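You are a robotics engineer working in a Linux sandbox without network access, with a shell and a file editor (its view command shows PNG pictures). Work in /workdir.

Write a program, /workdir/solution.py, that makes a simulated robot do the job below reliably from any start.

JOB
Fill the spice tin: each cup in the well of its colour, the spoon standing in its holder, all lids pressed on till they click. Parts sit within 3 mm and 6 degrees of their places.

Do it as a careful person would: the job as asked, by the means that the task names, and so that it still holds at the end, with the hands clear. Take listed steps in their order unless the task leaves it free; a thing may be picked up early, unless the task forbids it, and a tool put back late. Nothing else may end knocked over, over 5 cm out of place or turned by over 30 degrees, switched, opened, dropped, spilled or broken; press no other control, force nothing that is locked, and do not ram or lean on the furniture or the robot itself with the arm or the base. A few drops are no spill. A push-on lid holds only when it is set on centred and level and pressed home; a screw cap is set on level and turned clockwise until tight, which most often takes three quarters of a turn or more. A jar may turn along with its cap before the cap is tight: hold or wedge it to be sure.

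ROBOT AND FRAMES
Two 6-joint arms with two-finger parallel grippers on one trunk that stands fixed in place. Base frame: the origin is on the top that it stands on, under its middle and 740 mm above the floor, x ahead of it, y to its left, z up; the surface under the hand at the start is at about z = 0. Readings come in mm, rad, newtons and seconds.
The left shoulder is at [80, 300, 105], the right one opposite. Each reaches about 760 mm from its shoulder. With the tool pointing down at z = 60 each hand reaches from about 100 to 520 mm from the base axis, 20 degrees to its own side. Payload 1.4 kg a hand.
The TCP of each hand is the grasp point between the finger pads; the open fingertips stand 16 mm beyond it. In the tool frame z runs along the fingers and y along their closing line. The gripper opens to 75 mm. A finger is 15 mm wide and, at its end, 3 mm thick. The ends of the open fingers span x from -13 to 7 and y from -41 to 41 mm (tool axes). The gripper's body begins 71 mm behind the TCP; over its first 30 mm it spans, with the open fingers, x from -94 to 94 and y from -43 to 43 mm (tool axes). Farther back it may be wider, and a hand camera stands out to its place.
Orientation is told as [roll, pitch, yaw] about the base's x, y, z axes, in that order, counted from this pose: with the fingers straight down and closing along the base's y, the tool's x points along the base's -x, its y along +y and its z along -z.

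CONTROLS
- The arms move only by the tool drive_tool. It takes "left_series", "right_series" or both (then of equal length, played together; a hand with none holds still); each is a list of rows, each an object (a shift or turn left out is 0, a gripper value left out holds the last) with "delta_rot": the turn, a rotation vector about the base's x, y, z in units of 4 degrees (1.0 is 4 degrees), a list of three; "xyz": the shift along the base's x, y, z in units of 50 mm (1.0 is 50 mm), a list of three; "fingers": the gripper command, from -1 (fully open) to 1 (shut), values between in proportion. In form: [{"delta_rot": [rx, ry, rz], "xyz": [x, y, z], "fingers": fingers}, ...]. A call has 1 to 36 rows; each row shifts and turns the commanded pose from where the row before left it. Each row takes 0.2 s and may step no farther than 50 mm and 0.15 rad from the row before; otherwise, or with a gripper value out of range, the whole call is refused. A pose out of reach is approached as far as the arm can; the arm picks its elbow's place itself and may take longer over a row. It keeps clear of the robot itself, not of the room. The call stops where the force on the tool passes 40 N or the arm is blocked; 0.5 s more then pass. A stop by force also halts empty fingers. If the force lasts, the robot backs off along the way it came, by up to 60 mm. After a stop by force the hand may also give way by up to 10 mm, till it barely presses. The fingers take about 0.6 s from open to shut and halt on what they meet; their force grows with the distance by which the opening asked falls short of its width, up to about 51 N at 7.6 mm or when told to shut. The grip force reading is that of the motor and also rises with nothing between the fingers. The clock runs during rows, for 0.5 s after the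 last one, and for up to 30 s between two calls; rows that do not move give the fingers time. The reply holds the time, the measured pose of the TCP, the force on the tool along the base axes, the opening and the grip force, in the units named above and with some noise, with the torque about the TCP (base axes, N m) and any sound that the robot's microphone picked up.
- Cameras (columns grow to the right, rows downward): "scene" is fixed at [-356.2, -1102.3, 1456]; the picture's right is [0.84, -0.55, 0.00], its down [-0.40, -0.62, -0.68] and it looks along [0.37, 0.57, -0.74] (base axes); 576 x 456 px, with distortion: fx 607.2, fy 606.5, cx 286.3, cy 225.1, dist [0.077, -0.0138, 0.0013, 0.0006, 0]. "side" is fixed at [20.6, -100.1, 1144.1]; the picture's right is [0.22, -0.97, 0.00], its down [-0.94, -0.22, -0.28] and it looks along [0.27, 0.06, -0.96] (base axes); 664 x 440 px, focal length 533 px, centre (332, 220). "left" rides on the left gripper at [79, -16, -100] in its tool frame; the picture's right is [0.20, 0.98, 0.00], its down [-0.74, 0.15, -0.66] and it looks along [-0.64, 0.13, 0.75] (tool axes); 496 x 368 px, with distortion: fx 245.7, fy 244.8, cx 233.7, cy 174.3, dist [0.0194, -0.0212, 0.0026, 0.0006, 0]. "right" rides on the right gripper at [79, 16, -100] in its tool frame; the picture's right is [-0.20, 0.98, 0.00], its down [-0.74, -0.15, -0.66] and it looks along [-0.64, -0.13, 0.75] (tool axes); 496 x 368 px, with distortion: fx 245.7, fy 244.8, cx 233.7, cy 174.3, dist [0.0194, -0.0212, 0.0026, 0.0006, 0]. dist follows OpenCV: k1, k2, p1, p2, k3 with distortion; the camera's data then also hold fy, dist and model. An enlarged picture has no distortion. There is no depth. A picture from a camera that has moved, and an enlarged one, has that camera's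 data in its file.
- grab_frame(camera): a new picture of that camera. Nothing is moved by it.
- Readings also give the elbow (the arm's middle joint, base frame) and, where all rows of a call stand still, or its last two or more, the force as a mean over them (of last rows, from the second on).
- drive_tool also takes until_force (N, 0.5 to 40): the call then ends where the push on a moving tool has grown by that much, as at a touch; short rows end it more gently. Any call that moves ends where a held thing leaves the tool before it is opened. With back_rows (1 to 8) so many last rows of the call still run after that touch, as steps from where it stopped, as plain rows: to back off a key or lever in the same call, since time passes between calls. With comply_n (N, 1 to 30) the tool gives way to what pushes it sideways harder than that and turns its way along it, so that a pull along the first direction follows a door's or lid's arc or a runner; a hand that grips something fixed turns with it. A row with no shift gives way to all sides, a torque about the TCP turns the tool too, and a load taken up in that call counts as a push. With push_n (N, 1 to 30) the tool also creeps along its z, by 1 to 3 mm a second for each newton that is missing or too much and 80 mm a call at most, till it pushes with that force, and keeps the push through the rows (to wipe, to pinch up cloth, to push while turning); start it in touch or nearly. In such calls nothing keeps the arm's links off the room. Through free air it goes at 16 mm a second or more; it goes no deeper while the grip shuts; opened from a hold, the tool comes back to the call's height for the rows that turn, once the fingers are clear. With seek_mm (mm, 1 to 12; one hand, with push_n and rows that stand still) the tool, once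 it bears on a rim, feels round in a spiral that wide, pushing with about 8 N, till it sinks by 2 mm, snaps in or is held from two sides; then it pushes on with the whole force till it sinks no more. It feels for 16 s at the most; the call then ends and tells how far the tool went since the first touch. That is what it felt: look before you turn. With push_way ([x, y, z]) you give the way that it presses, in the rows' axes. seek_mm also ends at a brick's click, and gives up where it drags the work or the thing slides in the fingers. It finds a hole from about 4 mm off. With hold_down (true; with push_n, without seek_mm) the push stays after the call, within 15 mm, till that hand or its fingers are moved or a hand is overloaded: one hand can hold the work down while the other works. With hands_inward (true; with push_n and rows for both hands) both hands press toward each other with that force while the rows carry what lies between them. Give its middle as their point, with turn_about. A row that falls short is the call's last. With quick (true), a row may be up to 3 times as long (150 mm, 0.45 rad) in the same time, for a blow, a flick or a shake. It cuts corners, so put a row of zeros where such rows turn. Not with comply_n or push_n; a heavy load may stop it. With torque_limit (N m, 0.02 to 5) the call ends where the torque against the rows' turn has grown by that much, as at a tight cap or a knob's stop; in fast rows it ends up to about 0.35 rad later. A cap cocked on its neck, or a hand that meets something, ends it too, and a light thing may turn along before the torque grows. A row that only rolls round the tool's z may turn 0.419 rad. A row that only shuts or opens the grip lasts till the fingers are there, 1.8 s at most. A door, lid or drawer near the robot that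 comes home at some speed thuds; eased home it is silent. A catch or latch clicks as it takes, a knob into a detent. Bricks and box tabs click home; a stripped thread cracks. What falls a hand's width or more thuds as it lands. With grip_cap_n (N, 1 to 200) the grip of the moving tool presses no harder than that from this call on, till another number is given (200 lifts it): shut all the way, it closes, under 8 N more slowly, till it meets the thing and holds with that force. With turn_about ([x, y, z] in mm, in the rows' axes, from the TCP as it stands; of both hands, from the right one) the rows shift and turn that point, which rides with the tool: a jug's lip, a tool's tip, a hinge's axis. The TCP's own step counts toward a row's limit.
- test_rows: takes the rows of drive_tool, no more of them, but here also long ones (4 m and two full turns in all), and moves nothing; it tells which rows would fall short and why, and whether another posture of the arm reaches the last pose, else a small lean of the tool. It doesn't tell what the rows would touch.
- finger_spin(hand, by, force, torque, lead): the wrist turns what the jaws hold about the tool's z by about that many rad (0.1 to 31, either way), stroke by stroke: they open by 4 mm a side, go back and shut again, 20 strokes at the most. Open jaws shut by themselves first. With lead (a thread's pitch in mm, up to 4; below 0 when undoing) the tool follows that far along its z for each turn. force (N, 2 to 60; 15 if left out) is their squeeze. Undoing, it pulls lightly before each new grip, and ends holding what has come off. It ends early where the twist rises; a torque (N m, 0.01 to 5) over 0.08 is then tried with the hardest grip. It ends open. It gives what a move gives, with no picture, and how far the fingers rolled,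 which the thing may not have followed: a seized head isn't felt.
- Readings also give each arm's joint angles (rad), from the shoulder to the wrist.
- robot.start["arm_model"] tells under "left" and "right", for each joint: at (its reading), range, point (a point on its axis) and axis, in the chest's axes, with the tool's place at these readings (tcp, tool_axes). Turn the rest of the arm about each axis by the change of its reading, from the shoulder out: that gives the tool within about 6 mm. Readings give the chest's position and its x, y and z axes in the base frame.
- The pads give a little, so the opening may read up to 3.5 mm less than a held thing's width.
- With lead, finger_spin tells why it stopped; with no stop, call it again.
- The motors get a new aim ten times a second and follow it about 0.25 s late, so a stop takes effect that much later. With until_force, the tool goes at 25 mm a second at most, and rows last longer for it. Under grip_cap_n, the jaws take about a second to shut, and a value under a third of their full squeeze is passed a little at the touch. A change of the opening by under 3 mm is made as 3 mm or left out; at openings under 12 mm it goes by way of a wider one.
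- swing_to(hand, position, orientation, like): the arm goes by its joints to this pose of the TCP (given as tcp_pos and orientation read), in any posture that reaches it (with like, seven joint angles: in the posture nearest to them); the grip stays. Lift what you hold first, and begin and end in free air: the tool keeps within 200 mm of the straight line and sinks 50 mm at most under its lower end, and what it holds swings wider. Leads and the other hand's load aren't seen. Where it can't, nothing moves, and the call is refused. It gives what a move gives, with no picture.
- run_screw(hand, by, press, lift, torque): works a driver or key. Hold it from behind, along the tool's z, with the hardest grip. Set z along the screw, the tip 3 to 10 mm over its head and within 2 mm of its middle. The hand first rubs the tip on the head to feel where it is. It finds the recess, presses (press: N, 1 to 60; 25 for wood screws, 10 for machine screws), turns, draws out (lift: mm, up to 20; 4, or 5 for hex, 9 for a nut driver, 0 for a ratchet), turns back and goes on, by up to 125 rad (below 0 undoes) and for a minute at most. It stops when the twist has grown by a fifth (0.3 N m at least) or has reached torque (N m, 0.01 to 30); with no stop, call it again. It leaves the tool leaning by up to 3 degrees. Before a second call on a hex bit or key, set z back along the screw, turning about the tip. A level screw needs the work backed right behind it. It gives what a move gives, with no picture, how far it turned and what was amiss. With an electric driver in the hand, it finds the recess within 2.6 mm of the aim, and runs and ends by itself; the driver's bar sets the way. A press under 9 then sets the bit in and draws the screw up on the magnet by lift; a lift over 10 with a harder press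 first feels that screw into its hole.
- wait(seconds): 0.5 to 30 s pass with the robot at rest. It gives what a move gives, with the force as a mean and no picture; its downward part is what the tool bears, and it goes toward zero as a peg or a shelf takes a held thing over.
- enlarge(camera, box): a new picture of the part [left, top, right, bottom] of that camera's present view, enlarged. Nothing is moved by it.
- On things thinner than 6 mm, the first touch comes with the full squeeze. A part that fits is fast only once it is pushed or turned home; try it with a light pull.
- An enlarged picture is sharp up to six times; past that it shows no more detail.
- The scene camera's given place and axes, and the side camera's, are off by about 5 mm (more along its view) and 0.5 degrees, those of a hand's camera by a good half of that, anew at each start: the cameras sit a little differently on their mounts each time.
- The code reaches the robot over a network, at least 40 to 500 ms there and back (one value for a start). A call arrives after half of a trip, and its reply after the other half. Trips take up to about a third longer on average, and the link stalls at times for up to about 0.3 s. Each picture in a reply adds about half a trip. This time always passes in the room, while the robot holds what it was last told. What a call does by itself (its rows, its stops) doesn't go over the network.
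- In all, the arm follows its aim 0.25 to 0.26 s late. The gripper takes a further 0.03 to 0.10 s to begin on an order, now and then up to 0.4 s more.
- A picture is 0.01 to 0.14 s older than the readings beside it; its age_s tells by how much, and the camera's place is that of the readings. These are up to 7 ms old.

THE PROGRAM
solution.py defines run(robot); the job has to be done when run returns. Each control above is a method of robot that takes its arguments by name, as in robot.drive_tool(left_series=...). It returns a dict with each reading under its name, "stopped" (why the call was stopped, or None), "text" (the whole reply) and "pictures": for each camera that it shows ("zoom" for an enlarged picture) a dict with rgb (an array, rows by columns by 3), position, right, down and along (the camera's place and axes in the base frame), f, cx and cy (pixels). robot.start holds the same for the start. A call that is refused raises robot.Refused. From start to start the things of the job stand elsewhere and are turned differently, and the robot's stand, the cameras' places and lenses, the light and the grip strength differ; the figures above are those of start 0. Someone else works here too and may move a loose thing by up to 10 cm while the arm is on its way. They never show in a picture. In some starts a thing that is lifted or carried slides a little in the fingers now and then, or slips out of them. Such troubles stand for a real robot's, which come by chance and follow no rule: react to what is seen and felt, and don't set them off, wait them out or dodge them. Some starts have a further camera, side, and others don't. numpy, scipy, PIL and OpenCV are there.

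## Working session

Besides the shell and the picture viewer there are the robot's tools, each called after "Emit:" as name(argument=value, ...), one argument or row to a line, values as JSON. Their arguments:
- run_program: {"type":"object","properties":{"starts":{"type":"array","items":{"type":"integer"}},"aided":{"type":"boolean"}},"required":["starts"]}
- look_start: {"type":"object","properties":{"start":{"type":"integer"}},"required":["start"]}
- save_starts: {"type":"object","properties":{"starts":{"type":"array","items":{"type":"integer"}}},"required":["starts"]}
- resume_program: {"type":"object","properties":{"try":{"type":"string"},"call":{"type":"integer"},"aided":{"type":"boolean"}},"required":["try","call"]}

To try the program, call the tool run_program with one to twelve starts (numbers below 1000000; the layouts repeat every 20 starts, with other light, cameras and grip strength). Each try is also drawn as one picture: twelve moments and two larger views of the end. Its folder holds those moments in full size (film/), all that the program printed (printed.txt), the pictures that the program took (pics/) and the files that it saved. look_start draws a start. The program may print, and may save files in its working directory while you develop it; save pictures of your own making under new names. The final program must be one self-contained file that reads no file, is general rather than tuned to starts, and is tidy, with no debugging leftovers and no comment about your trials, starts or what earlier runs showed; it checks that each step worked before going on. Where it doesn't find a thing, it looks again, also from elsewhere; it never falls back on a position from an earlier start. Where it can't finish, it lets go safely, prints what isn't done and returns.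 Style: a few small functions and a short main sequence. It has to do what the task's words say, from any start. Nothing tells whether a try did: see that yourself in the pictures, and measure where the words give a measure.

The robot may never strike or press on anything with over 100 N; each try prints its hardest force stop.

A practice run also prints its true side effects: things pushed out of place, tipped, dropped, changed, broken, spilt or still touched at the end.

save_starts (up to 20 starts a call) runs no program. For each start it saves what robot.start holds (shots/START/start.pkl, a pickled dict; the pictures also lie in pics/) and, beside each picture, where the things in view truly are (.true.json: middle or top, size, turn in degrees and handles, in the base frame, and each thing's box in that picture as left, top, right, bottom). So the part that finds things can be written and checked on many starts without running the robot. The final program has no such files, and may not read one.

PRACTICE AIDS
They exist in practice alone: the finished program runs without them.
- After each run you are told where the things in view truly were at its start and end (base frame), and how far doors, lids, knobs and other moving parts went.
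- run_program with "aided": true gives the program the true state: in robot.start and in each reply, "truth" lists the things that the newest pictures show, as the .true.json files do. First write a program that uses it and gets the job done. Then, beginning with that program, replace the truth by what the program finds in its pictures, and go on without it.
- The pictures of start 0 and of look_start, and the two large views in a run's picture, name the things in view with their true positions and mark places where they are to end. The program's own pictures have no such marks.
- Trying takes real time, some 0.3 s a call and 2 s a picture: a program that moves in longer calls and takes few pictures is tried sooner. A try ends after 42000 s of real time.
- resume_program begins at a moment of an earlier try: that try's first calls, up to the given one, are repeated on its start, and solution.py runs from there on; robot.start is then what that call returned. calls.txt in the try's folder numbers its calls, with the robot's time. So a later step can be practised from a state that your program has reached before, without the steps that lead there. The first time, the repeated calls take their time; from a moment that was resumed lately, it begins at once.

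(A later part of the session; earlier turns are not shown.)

View /workdir/pics/m.jpg

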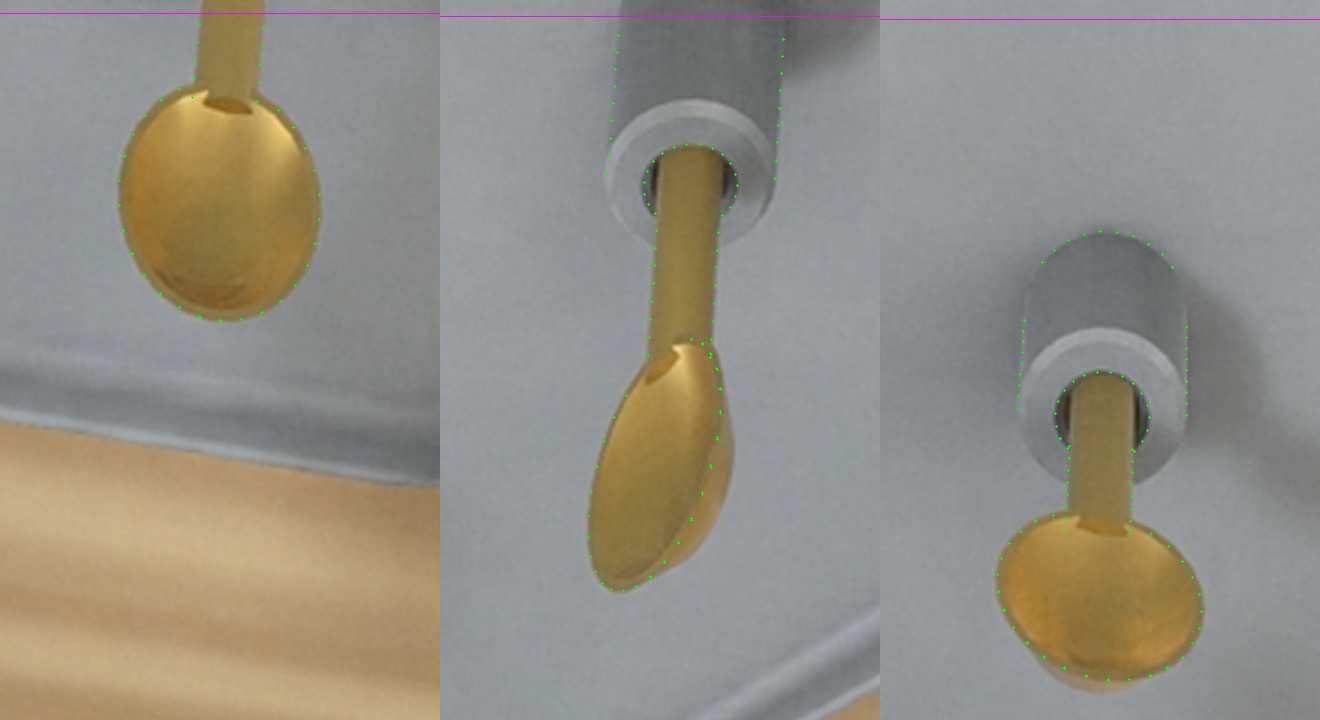

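```bash
cd /workdir && wc -l src/*.py && cat build.sh && cat src/a_base.py src/b_arm.py
```

```text
   98 src/a_base.py
  163 src/b_arm.py
  110 src/c_things.py
  116 src/d_sight.py
  108 src/e_spot.py
   99 src/f_scene.py
  134 src/g_handle.py
   46 src/z_dev.py
  874 total
#!/bin/sh
# build.sh [experiment.py]
cd /workdir && cat src/[a-y]*.py src/z_dev.py "$@" > solution.py && python -c "import ast;ast.parse(open('solution.py').read())" && wc -l solution.py
"""Fill the spice tin: the spoon, the seven cups, their lids, and last the big lid."""
import collections
import itertools

import cv2
import numpy as np
from scipy.ndimage import gaussian_filter1d
from scipy.optimize import linear_sum_assignment
from scipy.spatial.transform import Rotation

# Lengths are in mm and angles in degrees, except for joint angles and rotation vectors.
UP = np.array([0.0, 0.0, 1.0])
DOWN = np.diag([-1.0, 1.0, -1.0])          # tool axes with the fingers straight down


class Trouble(Exception):
    """A step did not work out."""


# ---------------------------------------------------------------- geometry

def rot(vector):
    return cv2.Rodrigues(np.asarray(vector, float))[0]


def rotvec(matrix):
    return Rotation.from_matrix(matrix).as_rotvec()


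def unit(vectors):
    return vectors / (np.linalg.norm(vectors, axis=-1, keepdims=True) + 1e-9)


def heading(degrees):
    angle = np.radians(degrees)
    return np.stack([np.cos(angle), np.sin(angle), 0 * angle], -1)


def bearing(vector):
    return np.degrees(np.arctan2(vector[1], vector[0]))


def wrap(degrees, period=360.0):
    return (degrees + period / 2) % period - period / 2


def apart(a, b):
    return float(np.hypot(a[0] - b[0], a[1] - b[1]))


def at_height(point, z):
    return np.array([point[0], point[1], z], float)


def turned(yaw):
    return rot(UP * np.radians(yaw))


def yaw_of(axes):
    return bearing(axes[:, 1]) - 90


def tool_axes(yaw, lean):
    """Tool axes: the fingers lean toward `yaw` and close level across it."""
    return turned(yaw) @ rot([0, -np.radians(lean), 0]) @ DOWN


class Body:
    """Something with a pose, which is kept in the frame of its parent."""

    def __init__(self, place, axes=np.eye(3), parent=None):
        self.place, self.axes, self.parent = np.array(place, float), axes, parent

    def pose(self):
        if self.parent is None:
            return self.place, self.axes
        place, axes = self.parent.pose()
        return place + axes @ self.place, axes @ self.axes

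    def world(self, points):
        place, axes = self.pose()
        return place + points @ axes.T

    def local(self, points):
        place, axes = self.pose()
        return (points - place) @ axes

    def attach(self, parent):
        """Ride on another parent, or on none, from now on."""
        self.place, self.axes = self.pose()
        self.parent = parent
        if parent is not None:
            self.place, self.axes = parent.local(self.place), parent.pose()[1].T @ self.axes

    def rides_on(self, other):
        return self is other or (self.parent is not None and self.parent.rides_on(other))


# ---------------------------------------------------------------- the arms

JOINTS = [0, 1, 3, 4, 5, 6]                       # the readings that belong to real joints
PLAY = np.array([7, 18, 18, 13, 11, 11]) / 1000   # rad by which friction holds each joint back
FULL_OPEN = 75.0


class Chain:
    """Kinematics of one arm."""

    def __init__(self, model, chest):
        self.rest = np.array(model["at"])[JOINTS]
        self.limits = np.array(model["range"])[JOINTS]
        self.points = np.array(model["point"])[JOINTS] + chest
        self.axes = unit(np.array(model["axis"])[JOINTS])
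        self.tcp = np.array(model["tcp"]) + chest
        self.tool = Rotation.from_matrix(np.array(model["tool_axes"]).T).as_matrix()
        self.base = self.points[0]

    def forward(self, q):
        """TCP, tool axes and Jacobian (with 200 mm to a rad of turn)."""
        turn, shift, points, axes = np.eye(3), np.zeros(3), [], []
        for point, axis, angle in zip(self.points, self.axes, q - self.rest):
            points.append(turn @ point + shift)
            axes.append(turn @ axis)
            turn = turn @ rot(axis * angle)
            shift = points[-1] - turn @ point
        tcp, axes = turn @ self.tcp + shift, np.array(axes)
        return tcp, turn @ self.tool, np.vstack([np.cross(axes, tcp - points).T, 200 * axes.T])

    def nearest(self, tcp, axes, q=None, margin=0.0):
        """The joint angles that come nearest to a pose, and whether they reach it."""
        if q is None:
            q = self.rest.copy()
            q[0] = self.axes[0, 2] * np.radians(bearing(tcp - self.base))
        for _ in range(30):
            here, now, jacobian = self.forward(q)
            error = np.r_[tcp - here, 200 * rotvec(axes @ now.T)]
            if np.linalg.norm(error) < 0.02:
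                return q, True
            step = np.linalg.solve(jacobian.T @ jacobian + 4 * np.eye(6), jacobian.T @ error)
            q = np.clip(q + step / max(1, 2 * np.abs(step).max()),
                        self.limits[:, 0] + margin, self.limits[:, 1] - margin)
        return q, False


class Arm(Body):
    """One arm. Its pose is that of the TCP: the readings, corrected by what its camera has seen."""

    def __init__(self, robot, side):
        super().__init__(np.zeros(3))
        self.robot, self.side = robot, side
        self.chain = Chain(robot.start["arm_model"][side], np.array(robot.start["chest position"]))
        self.skew, self.shift = np.eye(3), np.zeros(3)   # true pose against the readings
        self.mount = np.zeros(3)                         # true place of the camera against the given one
        self.slack = np.zeros(6)                         # command minus joint angle
        self.way, self.lead = np.ones(6), PLAY           # how the joints ran in the last landing
        self.yaw_doubt = 0.05 ** 2                       # variance of the skew about z
        self.held = None
        self.read(robot.start)

    def read(self, reply):
        self.read_tcp = np.array(reply[self.side + "_tcp_pos"])
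        self.read_axes = Rotation.from_euler("xyz", reply[self.side + "_orientation"]).as_matrix() @ DOWN
        self.place, self.axes = self.read_tcp + self.shift, self.skew @ self.read_axes
        self.width = reply[self.side + "_grip_width"]
        self.force = np.array(reply[self.side + "_contact_force"])
        coarse = np.array(reply[self.side + "_joint angles"])[JOINTS]
        here, _, jacobian = self.chain.forward(coarse)
        self.q = coarse + np.linalg.pinv(jacobian[:3]) @ (self.read_tcp - here)

    def learn(self):
        """Keep what a fit has changed in the pose as the correction of the readings."""
        self.skew, self.shift = self.axes @ self.read_axes.T, self.place - self.read_tcp

    def nearest(self, tcp, axes, near=None, margin=0.0):
        return self.chain.nearest(tcp - self.shift, self.skew.T @ axes, near, margin)

    def reaches(self, tcp, axes):
        return self.nearest(tcp, axes, margin=0.07)[1]

    def solve(self, tcp, axes, near=None):
        q, reached = self.nearest(tcp, axes, near)
        if not reached:
            raise Trouble(f"the {self.side} hand cannot reach {np.round(tcp)}")
        return q

    def drive(self, commands, opening=None, rest=0, **options):
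        """Play joint commands as rows, and keep track of the slack in each joint."""
        command = self.q + self.slack
        last, rows = self.chain.forward(command), []
        for command in commands:
            pose = self.chain.forward(command)
            shift, turn = pose[0] - last[0], rotvec(pose[1] @ last[1].T)
            parts = int(max(np.linalg.norm(shift) / 48, np.linalg.norm(turn) / 0.145)) + 1
            rows += [{"xyz": list(shift / 50 / parts), "delta_rot": list(np.degrees(turn) / 4 / parts)}] * parts
            last = pose
        rows += [{"xyz": [0, 0, 0]}] * rest
        if opening is not None:
            rows = [dict(row, fingers=float(np.clip(1 - 2 * opening / FULL_OPEN, -1, 1))) for row in rows]
        for first in range(0, len(rows), 36):
            reply = self.robot.drive_tool(**{self.side + "_series": rows[first:first + 36]}, **options)
            self.read(reply)
            if reply["stopped"]:
                self.slack = np.zeros(6)
                raise Trouble(reply["stopped"])
        self.slack = command - self.q
        return reply

    def follow(self, path, rest=1, **options):
        """Go through joint postures, leading each joint by its friction."""
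        commands, last, lead, before = [], self.q, self.slack.copy(), self.q
        for q in path:
            moves = np.abs(q - last) > 0.001
            lead = np.where(moves, np.sign(q - last) * PLAY, lead)
            last = np.where(moves, q, last)
            commands.append(last + lead)
        reply = self.drive(commands, rest=rest, **options)
        slid = (np.abs(self.q - before) > 0.01) & (np.abs(self.q - path[-1]) < 0.05)
        self.slack += np.where(slid, 0.3 * (lead - self.slack), 0)
        return reply

    def line(self, tcp, axes=None, pace=15.0, **options):
        """Move straight to a pose, `pace` mm to a row."""
        turn = np.zeros(3) if axes is None else rotvec(axes @ self.axes.T)
        count = int(max(np.linalg.norm(tcp - self.place) / pace, np.linalg.norm(turn) / 0.1)) + 1
        path = [self.q]
        for part in np.arange(1, count + 1) / count:
            path.append(self.solve(self.place + part * (tcp - self.place), rot(part * turn) @ self.axes, path[-1]))
        return self.follow(path[1:], **options)

    def swing(self, tcp, axes, **options):
        """Move to a pose in free air, on a straight line as far as the arm's reach allows."""
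        goal, path, ends = self.solve(tcp, axes), [self.q], []
        for place, own in ((self.place, self.axes), (tcp, axes)):
            ends.append((wrap(yaw_of(own) - bearing(place - self.chain.base)), turned(-yaw_of(own)) @ own))
        (twist, lean), (last_twist, last_lean) = ends
        count = int(max(np.linalg.norm(tcp - self.place) / 30, np.abs(goal - self.q).max() / 0.1)) + 2
        for step in range(1, count):
            part = step / count
            place = self.place + part * (tcp - self.place)
            yaw = bearing(place - self.chain.base) + twist + part * (last_twist - twist)
            q, reached = self.nearest(place, turned(yaw) @ rot(part * rotvec(last_lean @ lean.T)) @ lean, path[-1])
            path.append(q if reached else path[-1] + (goal - path[-1]) / (count - step + 1))
        return self.follow(path[1:] + [goal], rest=2, **options)

    def land(self, tcp, axes, rise=12.0, **options):
        """Come down on a pose in one run from a little above, since joints that creep would jump."""
        goal = self.solve(tcp, axes, self.q)
        above = self.solve(tcp + rise * UP, axes, goal)
        way = np.where(goal - above < -0.004, -1, 1)
        above = goal - way * np.maximum(way * (goal - above), 0.014)
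        lead = np.where(way == self.way, self.lead, way * PLAY)
        back, rows = above - way * PLAY, int(rise / 5) + 1
        commands = [back, back] + [above + lead + (goal - above) * k / rows for k in range(rows + 1)]
        reply = self.drive(commands, rest=1, **options)
        self.way, self.lead = way, lead + 0.8 * (self.slack - lead)
        return reply

    def grip(self, opening, **options):
        return self.drive([], opening=opening, rest=4, **options)
```

```bash
cd /workdir && cat src/c_things.py src/d_sight.py
```

```text
# ---------------------------------------------------------------- the things

# A shape has its origin in the middle of its foot. Rings are round edges: (x, y, z, radius, side), where side
# is 0 for all round, 1 for the near side alone and -1 for the far side. Tubes are its bulk: (x, y, bottom, top,
# inner radius, outer radius). Posts are tubes whose sides show. Grip is the height and width at which it is held.
Shape = collections.namedtuple("Shape", "rings tubes posts radius height grip match")
TRAY = 4.0
WELLS = {"turmeric": np.zeros(3), "urad": 61.3 * heading(-30), "mustard": 61.3 * heading(30),
         "chilli": 61.3 * heading(-90), "cumin": 61.3 * heading(-150), "fennel": 61.3 * heading(90),
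         "masoor": 61.3 * heading(150)}          # in the order of the instruction sheet
HOLDER = np.array([82.2, 0.0, 29.3])              # the mouth of the spoon's holder
TIN = Shape([(x, y, 11.7, 25.7, 0) for x, y, _ in WELLS.values()]
            + [(0, 0, 50, 96, 0), (0, 0, 50, 95, 0), (82.2, 0, 28.6, 3.25, 0), (82.2, 0, 29, 5.5, -1)],
            [(0, 0, 0, 50, 95, 96)], [(82.2, 0, 12, 28.5, 0, 5.8)], 96, 50, None, 0.45)
CUP = Shape([(0, 0, 42, 28, 0), (0, 0, 42, 26.5, 0)], [(0, 0, 0, 42, 0, 28)], [], 28, 42, (38.5, 56), 0.55)
LID = Shape([(0, 0, 6, 29, 0), (0, 0, 6.8, 4.6, 1), (0, 0, 23.5, 5.65, -1)], [], [(0, 0, 11, 22.5, 0, 6)],
            29, 24, (17, 12), 0.4)
BIG_LID = Shape([(0, 0, 30.4, 85.2, 0), (0, 0, 28, 95.3, -1), (0, 0, 12.3, 96.2, 1), (0, 0, 9.5, 98.2, 1),
                 (0, 0, 31.4, 11.1, 1), (0, 0, 51.5, 12.2, -1)], [(0, 0, 0, 28, 88, 95.3)],
                [(0, 0, 35, 50.5, 0, 12.6)], 100, 52, (43, 25), 0.4)
SPOON = Shape([(0, 0, 0, 2.5, 1)], [(0, 0, 36, 51, 0, 2)], [(0, 0, 0, 34, 0, 2.5)], 8, 53, (44, 6), 0.35)
SPOON_IN_STAND = SPOON._replace(rings=[(0, 0, 0, 8, 1), (0, 0, 18, 5, 0), (0, 0, 17.6, 7.6, -1)],
                                posts=[(0, 0, 0, 17, 0, 8), (0, 0, 18, 34, 0, 2.5)])
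BOWL, BOWL_SIZE = np.array([-1.5, 0, 43.5]), np.array([4.5, 7.5, 9.5])    # half an ellipsoid, hollow toward -x
FINGER = np.array([[-39.4, 1, -26.1], [-5.7, 0, 15.9], [6.7, 0, 16], [7.2, 2.7, 17.1], [7.3, 7.7, -11],
                   [7.3, 19.6, -39.4]])           # outline from the camera's side; y counts from the pad


def both_fingers(points, opening):
    return [(points + [0, opening / 2, 0]) * [1, side, 1] for side in (1, -1)]


def stroke(start, end, count):
    """Points along a straight edge, and its direction at each."""
    parts = (np.arange(count)[:, None] + 0.7) / (count + 0.4)
    return start + parts * (end - start), np.tile(unit(end - start), (count, 1))


class Thing(Body):
    def __init__(self, name, shape, place, axes=np.eye(3), parent=None):
        super().__init__(place, axes, parent)
        self.name, self.shape = name, shape

    def corners(self, margin):
        """Points all round its foot and its top."""
        circle = (self.shape.radius + margin) * heading(np.arange(0, 360, 30))
        return self.world(np.vstack([circle, circle + UP * self.shape.height]))

    def overlaps(self, other):
        """Whether the two stand where both cannot."""
        mine, theirs = self.pose()[0], other.pose()[0]
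        return abs(mine[2] - theirs[2]) < 20 and apart(mine, theirs) < self.shape.radius + other.shape.radius - 12

    def gap(self, points):
        """How near the points come to it, or to the room under it."""
        points, gaps = self.local(points), []
        for x, y, _, top, inner, outer in self.shape.tubes + self.shape.posts:
            reach = np.linalg.norm(points[:, :2] - [x, y], axis=1)
            aside, above = np.maximum(inner - reach, reach - outer), points[:, 2] - top
            gaps.append(np.where((aside > 0) & (above > 0), np.hypot(aside, above), np.maximum(aside, above)).min())
        return min(gaps)

    def edges(self, eye):
        """Points and directions of the edges that may show from `eye`; all in the thing's frame."""
        found = []
        for x, y, z, radius, side in self.shape.rings:
            angles = np.linspace(-180, 180, int(12 * np.sqrt(radius)), endpoint=False)
            angles = angles[side * heading(angles)[:, 0] >= 0.45 * abs(side)] + bearing(eye - [x, y, 0])
            found.append(([x, y, z] + radius * heading(angles), heading(angles + 90)))
        for x, y, bottom, top, _, radius in self.shape.posts:
            for side in radius * heading(bearing(eye - [x, y, 0]) + np.array([-90, 90])):
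                found.append(stroke(side + [x, y, bottom], side + [x, y, top], int((top - bottom) / 2) + 1))
        return [np.vstack(part) for part in zip(*found)]

    def hides(self, points, eye, margin):
        """Which points it hides from `eye`, if it were thicker by `margin`."""
        points, eye = self.local(points), self.local(eye)
        hidden, rays = np.zeros(len(points), bool), eye - points
        for x, y, bottom, top, inner, outer in self.shape.tubes + self.shape.posts:
            ends = (np.array([[bottom - margin], [top + margin]]) - points[:, 2]) / (rays[:, 2] + 1e-6)
            first, last = np.sort(np.clip(ends, 0, 1), axis=0)
            start, way = points[:, :2] - [x, y], rays[:, :2]
            closest = np.clip(-(start * way).sum(1) / (way * way).sum(1), first, last)
            reach = np.linalg.norm(start + np.array([closest, first, last])[..., None] * way, axis=2)
            hidden |= (last > first) & (reach[0] < outer + margin) & (reach.max(0) > inner + margin)
        return hidden


class Spoon(Thing):
    def edges(self, eye):
        """Those of its handle, the rim of its bowl, and the outline of the bowl's back."""
        found, circle = [super().edges(eye)], heading(np.arange(0, 360, 12))[:, :2]
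        for facing in (np.array([1, 0, 0]), unit((eye - BOWL) / BOWL_SIZE)):
            across = unit(np.cross(facing, UP))
            points = circle @ [across, np.cross(across, facing)]
            points = points[(points[:, 0] >= 0) & (points[:, 2] > -0.9)]
            found.append((BOWL + points * BOWL_SIZE, unit(np.cross(facing, points) * BOWL_SIZE)))
        return [np.vstack(part) for part in zip(*found)]


class Fingers(Thing):
    def __init__(self, arm):
        super().__init__("fingers", None, np.zeros(3), parent=arm)

    def edges(self, eye):
        found = [stroke(start, end, count) for outline in both_fingers(FINGER, self.parent.width)
                 for start, end, count in zip(outline, outline[1:], (12, 3, 2, 8, 10))]
        return [np.vstack(part) for part in zip(*found)]


# ---------------------------------------------------------------- pictures

class View(Body):
    """A picture from a hand's camera. It is good for as long as that hand stands still."""

    def __init__(self, arm, picture):
        axes = Rotation.from_matrix(np.array([picture[key] for key in ("right", "down", "along")]).T).as_matrix()
        super().__init__((picture["position"] - arm.read_tcp) @ arm.read_axes + arm.mount,
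                         arm.read_axes.T @ axes, arm)
        self.focal = np.array([picture["f"], picture.get("fy", picture["f"])])
        self.centre = np.array([picture["cx"], picture["cy"]]) - 0.5
        self.rgb = picture["rgb"].astype(np.float32) / 255
        self.size = self.rgb.shape[1::-1]
        if "dist" in picture:
            lens = np.vstack([np.c_[np.diag(self.focal), self.centre], UP])
            maps = cv2.initUndistortRectifyMap(lens, np.array(picture["dist"]), None, lens, self.size, cv2.CV_32F)
            self.rgb = np.clip(cv2.remap(self.rgb, *maps, cv2.INTER_CUBIC, borderMode=cv2.BORDER_REPLICATE), 0, 1)
        self.lab = cv2.cvtColor(self.rgb, cv2.COLOR_RGB2Lab)
        self.free = self.past_hand()

    def past_hand(self):
        """Mask of the pixels that the camera's own gripper does not cover."""
        free = np.ones(self.size[::-1], np.uint8)
        finger = np.vstack([FINGER, [[7, 0, -62], [7, 30, -62], [-60, 0, -50]]])
        palm = np.array([[-60, -150, -38], [-60, 150, -38], [0, 150, -90], [0, -150, -90]])
        for part in both_fingers(finger, self.parent.width) + [palm]:
            cv2.fillConvexPoly(free, cv2.convexHull(self.pixels(self.parent.world(part)).astype(np.int32)), 0)
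        rim = 2 * int(self.focal[0] / 130) + 3
        return cv2.erode(free, np.ones((rim, rim)), borderValue=0).astype(np.float32)

    def pixels(self, points):
        local = self.local(points)
        return local[..., :2] / np.maximum(local[..., 2:], 1) * self.focal + self.centre

    def shows(self, points):
        return sample(self.free, self.pixels(points)[None])[0] > 0.9


def sample(image, pixels):
    return cv2.remap(image, pixels.astype(np.float32), None, cv2.INTER_LINEAR)


def open_edges(view, thing, things):
    """The thing's edges that nothing hides in the view."""
    eye, axes = view.pose()[0], thing.pose()[1]
    points, ways = thing.edges(thing.local(eye))
    points = thing.world(points)
    seen = view.shows(points)
    for other in things:
        seen &= ~other.hides(points, eye, -0.4 if other is thing else 0.8)
    return points[seen], ways[seen] @ axes.T


def edge_errors(view, points, ways, blur):
    """How far the picture's edges lie beside these, how sure that is, and which way that is measured."""
    local = view.local(points)
    across = unit(np.cross(ways, points - view.pose()[0]))
    spots = view.pixels(points)
    along = unit(view.pixels(points + 0.1 * ways) - spots)
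    normal = along[:, ::-1] * [1, -1]
    scale = ((view.pixels(points + 0.1 * across) - spots) * normal).sum(1) / 0.1      # pixels to a mm
    spread = np.maximum(blur * np.abs(scale), 0.6)[:, None]
    steps = np.arange(-(3 * spread.max() + 2).round(), 3 * spread.max() + 2, 0.5)
    lines = spots[:, None] + steps[:, None] * normal[:, None]
    colours = sum(sample(view.lab, lines + k * along[:, None]) for k in (-1, 0, 1)) / 3
    slope = 2 * np.linalg.norm(gaussian_filter1d(colours, 1.2, axis=1, order=1), axis=2)
    left, middle, right = slope[:, :-2], slope[:, 1:-1], slope[:, 2:]
    peak = (middle > left) & (middle >= right) & (sample(view.free, lines[:, 1:-1]) > 0.9)
    where = steps[1:-1] + 0.25 * np.clip((left - right) / np.minimum(left + right - 2 * middle, -1e-6), -1, 1)
    weight = peak * middle ** 2 / (middle ** 2 + 9) * np.exp(-0.5 * (where / spread) ** 2)
    total = weight.sum(1)
    return (weight * where).sum(1) / (total + 1e-9) / scale, total / (total + 0.15), across


def fit(views, things, freedom, screens=(), blurs=(3, 2.2, 1.6, 1.2, 0.9, 0.7, 0.5, 0.4, 0.4)):
    """Move bodies till the things' edges match the views; tell for each thing how much of it matches.

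    `freedom` gives, for each body that may move, how unsure its turn and its place are."""
    sure = np.concatenate([1 / (np.r_[np.radians(turn), shift] + 1e-5) ** 2 for turn, shift in freedom.values()])
    moved, support = np.zeros(len(sure)), {}
    for blur in blurs:
        normal, pull = np.diag(sure), -sure * moved
        support = {thing: np.zeros(2) for thing in things}
        for view, thing in itertools.product(views, things):
            points, ways = open_edges(view, thing, screens)
            if len(points) < 3:
                continue
            errors, weights, across = edge_errors(view, points, ways, blur)
            support[thing] += weights.sum(), len(points)
            rows = np.hstack([(int(thing.rides_on(body)) - view.rides_on(body)) * leverage(body, points, across)
                              for body in freedom])
            weights = weights / (0.5 + blur) ** 2
            normal += rows.T @ (weights[:, None] * rows)
            pull += rows.T @ (weights * errors)
        step = np.linalg.solve(normal, pull)
        moved += step
        for body, change in zip(freedom, step.reshape(-1, 6)):
            body.axes, body.place = rot(change[:3]) @ body.axes, body.place + change[3:]
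    return {thing: matched / max(count, 25) for thing, (matched, count) in support.items()}


def leverage(body, points, across):
    """How a turn and a shift of the body, in its parent's axes, move points along `across`."""
    axes = np.eye(3) if body.parent is None else body.parent.pose()[1]
    return np.hstack([np.cross(points - body.pose()[0], across) @ axes, across @ axes])


def calibrate(arm, views):
    """Find where the camera truly sits, from the outline of the fingers in pictures of different scenes."""
    view = views[-1]
    view.lab = cv2.cvtColor(np.max([each.rgb for each in views], axis=0), cv2.COLOR_RGB2Lab)
    view.free, before = np.ones_like(view.free), view.place
    fit([view], [Fingers(arm)], {view: ([0, 0, 0], [4, 4, 4])}, blurs=(5, 5, 4, 3, 2, 1.5, 1, 0.7, 0.5))
    arm.mount = arm.mount + view.place - before
```

```bash
cd /workdir && cat src/e_spot.py src/f_scene.py
```

```text
# ---------------------------------------------------------------- spotting things

CELL = 1.5          # mm to a pixel of a plan
TINTS = {"turmeric": (0.3, -1.5, -0.3), "masoor": (0.64, -0.55, -0.4), "chilli": (1.13, -0.21, -0.6),
         "urad": (0.06, -0.12, -0.33), "mustard": (0.14, -0.05, -1.6), "cumin": (0.32, -0.35, -1.05),
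         "fennel": (-0.15, -0.64, -0.7), "tray": (-0.02, 0.04, -0.75), "wood": (0.3, -0.5, -0.3)}
TINT_SPREAD = np.array([0.08, 0.13, 0.25])


class Plan:
    """A view redrawn as from straight above, true to scale for what lies at height z."""

    def __init__(self, view, z):
        self.eye, axes = view.pose()
        steps = np.arange(-210, 210, CELL)
        middle = self.eye + 100 * unit(at_height(axes[:, 2], 0))
        self.points = np.dstack(np.meshgrid(middle[0] + steps, middle[1] + steps, z))
        pixels = view.pixels(self.points)
        self.free = (sample(view.free, pixels) > 0.9) & (unit(self.eye - self.points)[..., 2] > 0.46)
        self.lab = sample(view.lab, pixels)
        logs = np.log(sample(view.rgb, pixels) + 0.02)
        # A tint is the logarithm of red to green, of blue to green, and of the brightness.
        self.tint = np.dstack([logs[..., 0] - logs[..., 1], logs[..., 2] - logs[..., 1], logs.max(2)])

    def roundness(self, radius):
        """For each place, how much of a circle round it lies on edges."""
        smooth = cv2.GaussianBlur(self.lab, None, 0.7)
        across, down = (cv2.Sobel(smooth, -1, *way) / 8 for way in ((1, 0), (0, 1)))
        xx, yy, xy = (across ** 2).sum(2), (down ** 2).sum(2), (across * down).sum(2)
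        steps = CELL * np.arange(-int(radius / CELL) - 4, int(radius / CELL) + 5)
        x, y = np.meshgrid(steps, steps)
        ring = np.exp(-0.5 * ((np.hypot(x, y) - radius) / 1.5) ** 2)
        ring, twice, weight = ring / ring.sum(), 2 * np.arctan2(y, x), self.free / (xx + yy + 4)
        edge = spread((xx - yy) * weight, ring * np.cos(twice)) + spread(2 * xy * weight, ring * np.sin(twice))
        return edge / np.maximum(spread(self.free, ring), 0.6)

    def discs(self, radius):
        """Name and place of the round patches that have a spice's colour, the clearest first."""
        score, found = self.roundness(radius), []
        cells = np.argwhere((score > 0.5) & (score == cv2.dilate(score, disc(40))))
        for cell in sorted(map(tuple, cells), key=lambda cell: -score[cell]):
            tint, around = (self.tint_near(self.points[cell], *reach) for reach in ((0, 19), (30, 38)))
            off, name = min((np.linalg.norm((tint - TINTS[name]) / TINT_SPREAD), name) for name in TINTS)
            if off < 4 and name in WELLS and np.linalg.norm((tint - around) / TINT_SPREAD) > 0.9:
                found.append((name, self.points[cell]))
        return found

    def tint_near(self, place, inner, outer):
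        distance = np.linalg.norm(self.points - place, axis=2)
        tints = self.tint[self.free & (distance >= inner) & (distance < outer)]
        return np.median(tints, axis=0) if len(tints) > 120 else np.full(3, np.nan)

    def blobs(self, mask):
        """Middle, width, area, tint and surrounding tint of each patch that is wholly in view."""
        mask = cv2.morphologyEx(mask.astype(np.uint8), cv2.MORPH_OPEN, disc(4))
        depth, (count, labels) = cv2.distanceTransform(mask, cv2.DIST_L2, 5), cv2.connectedComponents(mask)
        for label in range(1, count):
            patch = labels == label
            if self.free[patch].all():
                middle = self.points[patch].mean(0)
                yield (middle, 2 * CELL * depth[patch].max() - CELL, patch.sum() * CELL ** 2,
                       np.median(self.tint[patch], axis=0), self.tint_near(middle, 16, 26))

    def lowered(self, place, z):
        """Where the line of sight through a place on the plan meets height z."""
        return self.eye + (place - self.eye) * (z - self.eye[2]) / (place[2] - self.eye[2])


def spread(image, kernel):
    return cv2.filter2D(image.astype(np.float32), -1, kernel, borderType=cv2.BORDER_CONSTANT)


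def disc(diameter):
    size = 2 * int(diameter / CELL / 2) + 1
    return cv2.getStructuringElement(cv2.MORPH_ELLIPSE, (size, size))


def spot_tin(discs):
    """The tin, from three or more coloured discs that lie as its wells do."""
    best = []
    for (name, place), (other, there) in itertools.combinations(discs, 2):
        axes = turned(bearing(there - place) - bearing(WELLS[other] - WELLS[name]))
        agree = [each for each in discs if apart(place + axes @ (WELLS[each[0]] - WELLS[name]), each[1]) < 9]
        best = max(best, agree, key=len)
    if len(best) < 3:
        return None
    wells, places = (np.array([x + 1j * y for x, y, _ in points])
                     for points in ([WELLS[name] for name, _ in best], [place for _, place in best]))
    yaw = np.angle(np.vdot(wells - wells.mean(), places - places.mean()))
    middle = places.mean() - wells.mean() * np.exp(1j * yaw)
    return Thing("tin", TIN, [middle.real, middle.imag, 0], rot(UP * yaw))


def spot_small_things(plan):
    """Lids by their black knobs, and the spoon as a small brass patch with grey all round."""
    found, (red, blue, light) = [], cv2.split(plan.tint)
    for place, width, area, tint, around in plan.blobs(cv2.morphologyEx(light, cv2.MORPH_BLACKHAT, disc(42)) > 0.6):
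        if tint[2] < -1.5 and np.abs(tint[:2]).max() < 0.25 and tint[2] + 0.7 < around[2]:
            if 9 < width < 17.5 and area < 560:
                found.append(Thing("lid", LID, at_height(plan.lowered(place, TRAY + 17), TRAY)))
            elif 19 < width < 34 and area < 1500:
                found.insert(0, Thing("big lid", BIG_LID, at_height(plan.lowered(place, TRAY + 43), TRAY)))
    for place, width, area, tint, around in plan.blobs((blue < -0.55) & (red > 0.12)):
        if width < 26 and 70 < area < 900 and tint[1] < -0.75 and tint[0] < 0.6 and around[1] > -0.25:
            found.append(Spoon("spoon", SPOON_IN_STAND, at_height(plan.lowered(place, TRAY + 40), TRAY)))
    return found


# ---------------------------------------------------------------- what is where

class Scene:
    """What the hands' cameras have seen so far."""

    def __init__(self, robot):
        self.robot, self.things, self.tin = robot, [], None
        self.left, self.right = Arm(robot, "left"), Arm(robot, "right")
        self.last_look = {}          # for each arm: where it was, and where it saw which loose things

    def loose(self, name=None):
        return [thing for thing in self.things if thing.parent is None and name in (None, thing.name)]

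    def packed(self, name=None):
        return [thing for thing in self.things
                if thing.parent is not None and thing.rides_on(self.tin) and name in (None, thing.name)]

    def frame(self, arm):
        return View(arm, self.robot.grab_frame(camera=arm.side)["pictures"][arm.side])

    def close_up(self, view, points):
        """An enlarged picture of the part of a view that holds the points."""
        pixels, size = view.pixels(points), np.array(view.size)
        half = size * np.clip((np.ptp(pixels, axis=0) / size).max() / 2, 0.1, 0.5)
        middle = np.clip((pixels.min(0) + pixels.max(0)) / 2, half, size - half)
        box = [int(value) for value in np.r_[middle - half, middle + half]]
        return View(view.parent, self.robot.enlarge(camera=view.parent.side, box=box)["pictures"]["zoom"])

    def look(self, arm, closely=None):
        """Take a picture, bring the scene and the arm's pose up to date, and return the things that it shows."""
        views = [self.frame(arm)]
        before = {thing: (thing.place, thing.axes) for thing in self.loose()}
        spotted = self.spot(views[0])
        shown = spotted + self.packed() * (self.tin in spotted) + [arm.held] * bool(arm.held)
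        if closely in shown:
            views.append(self.close_up(views[0], closely.corners(8)))
        tilt = min(0.2 + np.linalg.norm(arm.place - self.last_look.get(arm, [1e3])[0]) / 200, 4)
        freedom = {arm: ([tilt, tilt, 0], [0, 0, 2 * tilt])}
        freedom.update({thing: ([0, 0, 3 * (thing is self.tin)], [6, 6, 0]) for thing in spotted})
        if arm.held:
            freedom[arm.held.parent] = ([1, 3, 1], [2, 0.7, 2])
        support = fit(views, shown, freedom, self.things)
        seen = [thing for thing in shown if support[thing] > thing.shape.match]
        for thing in self.loose():
            if thing not in seen and thing in before:
                thing.place, thing.axes = before[thing]
            if thing not in seen and (thing not in before or self.is_gone(thing, views[0], seen)):
                self.things.remove(thing)
        self.tin = next(iter(self.loose("tin")), None)
        self.straighten(arm, [thing for thing in seen if thing.parent is None])
        return seen

    def spot(self, view):
        """The loose things that a view seems to show, put where it shows them; new ones join the scene."""
        low, cups = Plan(view, 12), Plan(view, 46).discs(27.2)
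        filled = [thing.name for thing in self.packed()]
        tin = spot_tin([each for each in low.discs(25.7) if each[0] not in filled]
                       + [each for each in cups if each[0] in filled])
        spotted = [self.enter(tin, 1000)] if tin else []
        self.tin = next(iter(self.loose("tin")), None)
        if not tin and self.tin and apart(view.parent.place, self.tin.place) < 130:
            spotted.append(self.tin)
        for thing in [Thing(name, CUP, at_height(place, TRAY)) for name, place in cups] + spot_small_things(low):
            top = thing.world(UP * thing.shape.height)[None]
            known = spotted + [each for each in self.things if each.parent or each is self.tin]
            if not any(each.overlaps(thing) or each.hides(top, low.eye, 3)[0] for each in known):
                spotted.append(self.enter(thing, 45))
        return spotted

    def enter(self, thing, reach):
        for known in sorted(self.loose(thing.name), key=lambda each: apart(each.place, thing.place)):
            if apart(known.place, thing.place) < reach:
                known.place, known.axes = thing.place, thing.axes
                return known
        self.things.append(thing)
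        return thing

    def is_gone(self, thing, view, seen):
        """Whether a thing that the view does not show ought to have been in it."""
        points, eye = thing.corners(3), view.pose()[0]
        plain = (unit(eye - thing.place)[2] > 0.7 and view.shows(points).all()
                 and not any(each.hides(points, eye, 3).any() for each in self.things if each is not thing))
        return thing is not self.tin and (plain or any(each.overlaps(thing) for each in seen))

    def straighten(self, arm, seen):
        """Correct the hand's yaw by how standing things seem to drift sideways as it travels."""
        was, places = self.last_look.get(arm, (None, {}))
        drifts = [thing.place - places[thing] for thing in seen if thing in places]
        if drifts and np.linalg.norm(np.median(drifts, axis=0)) < 4 + 0.1 * apart(arm.place, was):
            sideways = np.cross(UP, arm.place - was)
            gain = arm.yaw_doubt / (arm.yaw_doubt * sideways @ sideways + 3.0 ** 2)
            turn = rot(UP * gain * (sideways @ np.median(drifts, axis=0)))
            arm.yaw_doubt = arm.yaw_doubt * (1 - gain * sideways @ sideways) + 0.002 ** 2
            for body in [arm] + seen:
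                body.place, body.axes = arm.place + turn @ (body.place - arm.place), turn @ body.axes
        arm.learn()
        self.last_look[arm] = arm.place, {thing: thing.place for thing in seen}
```

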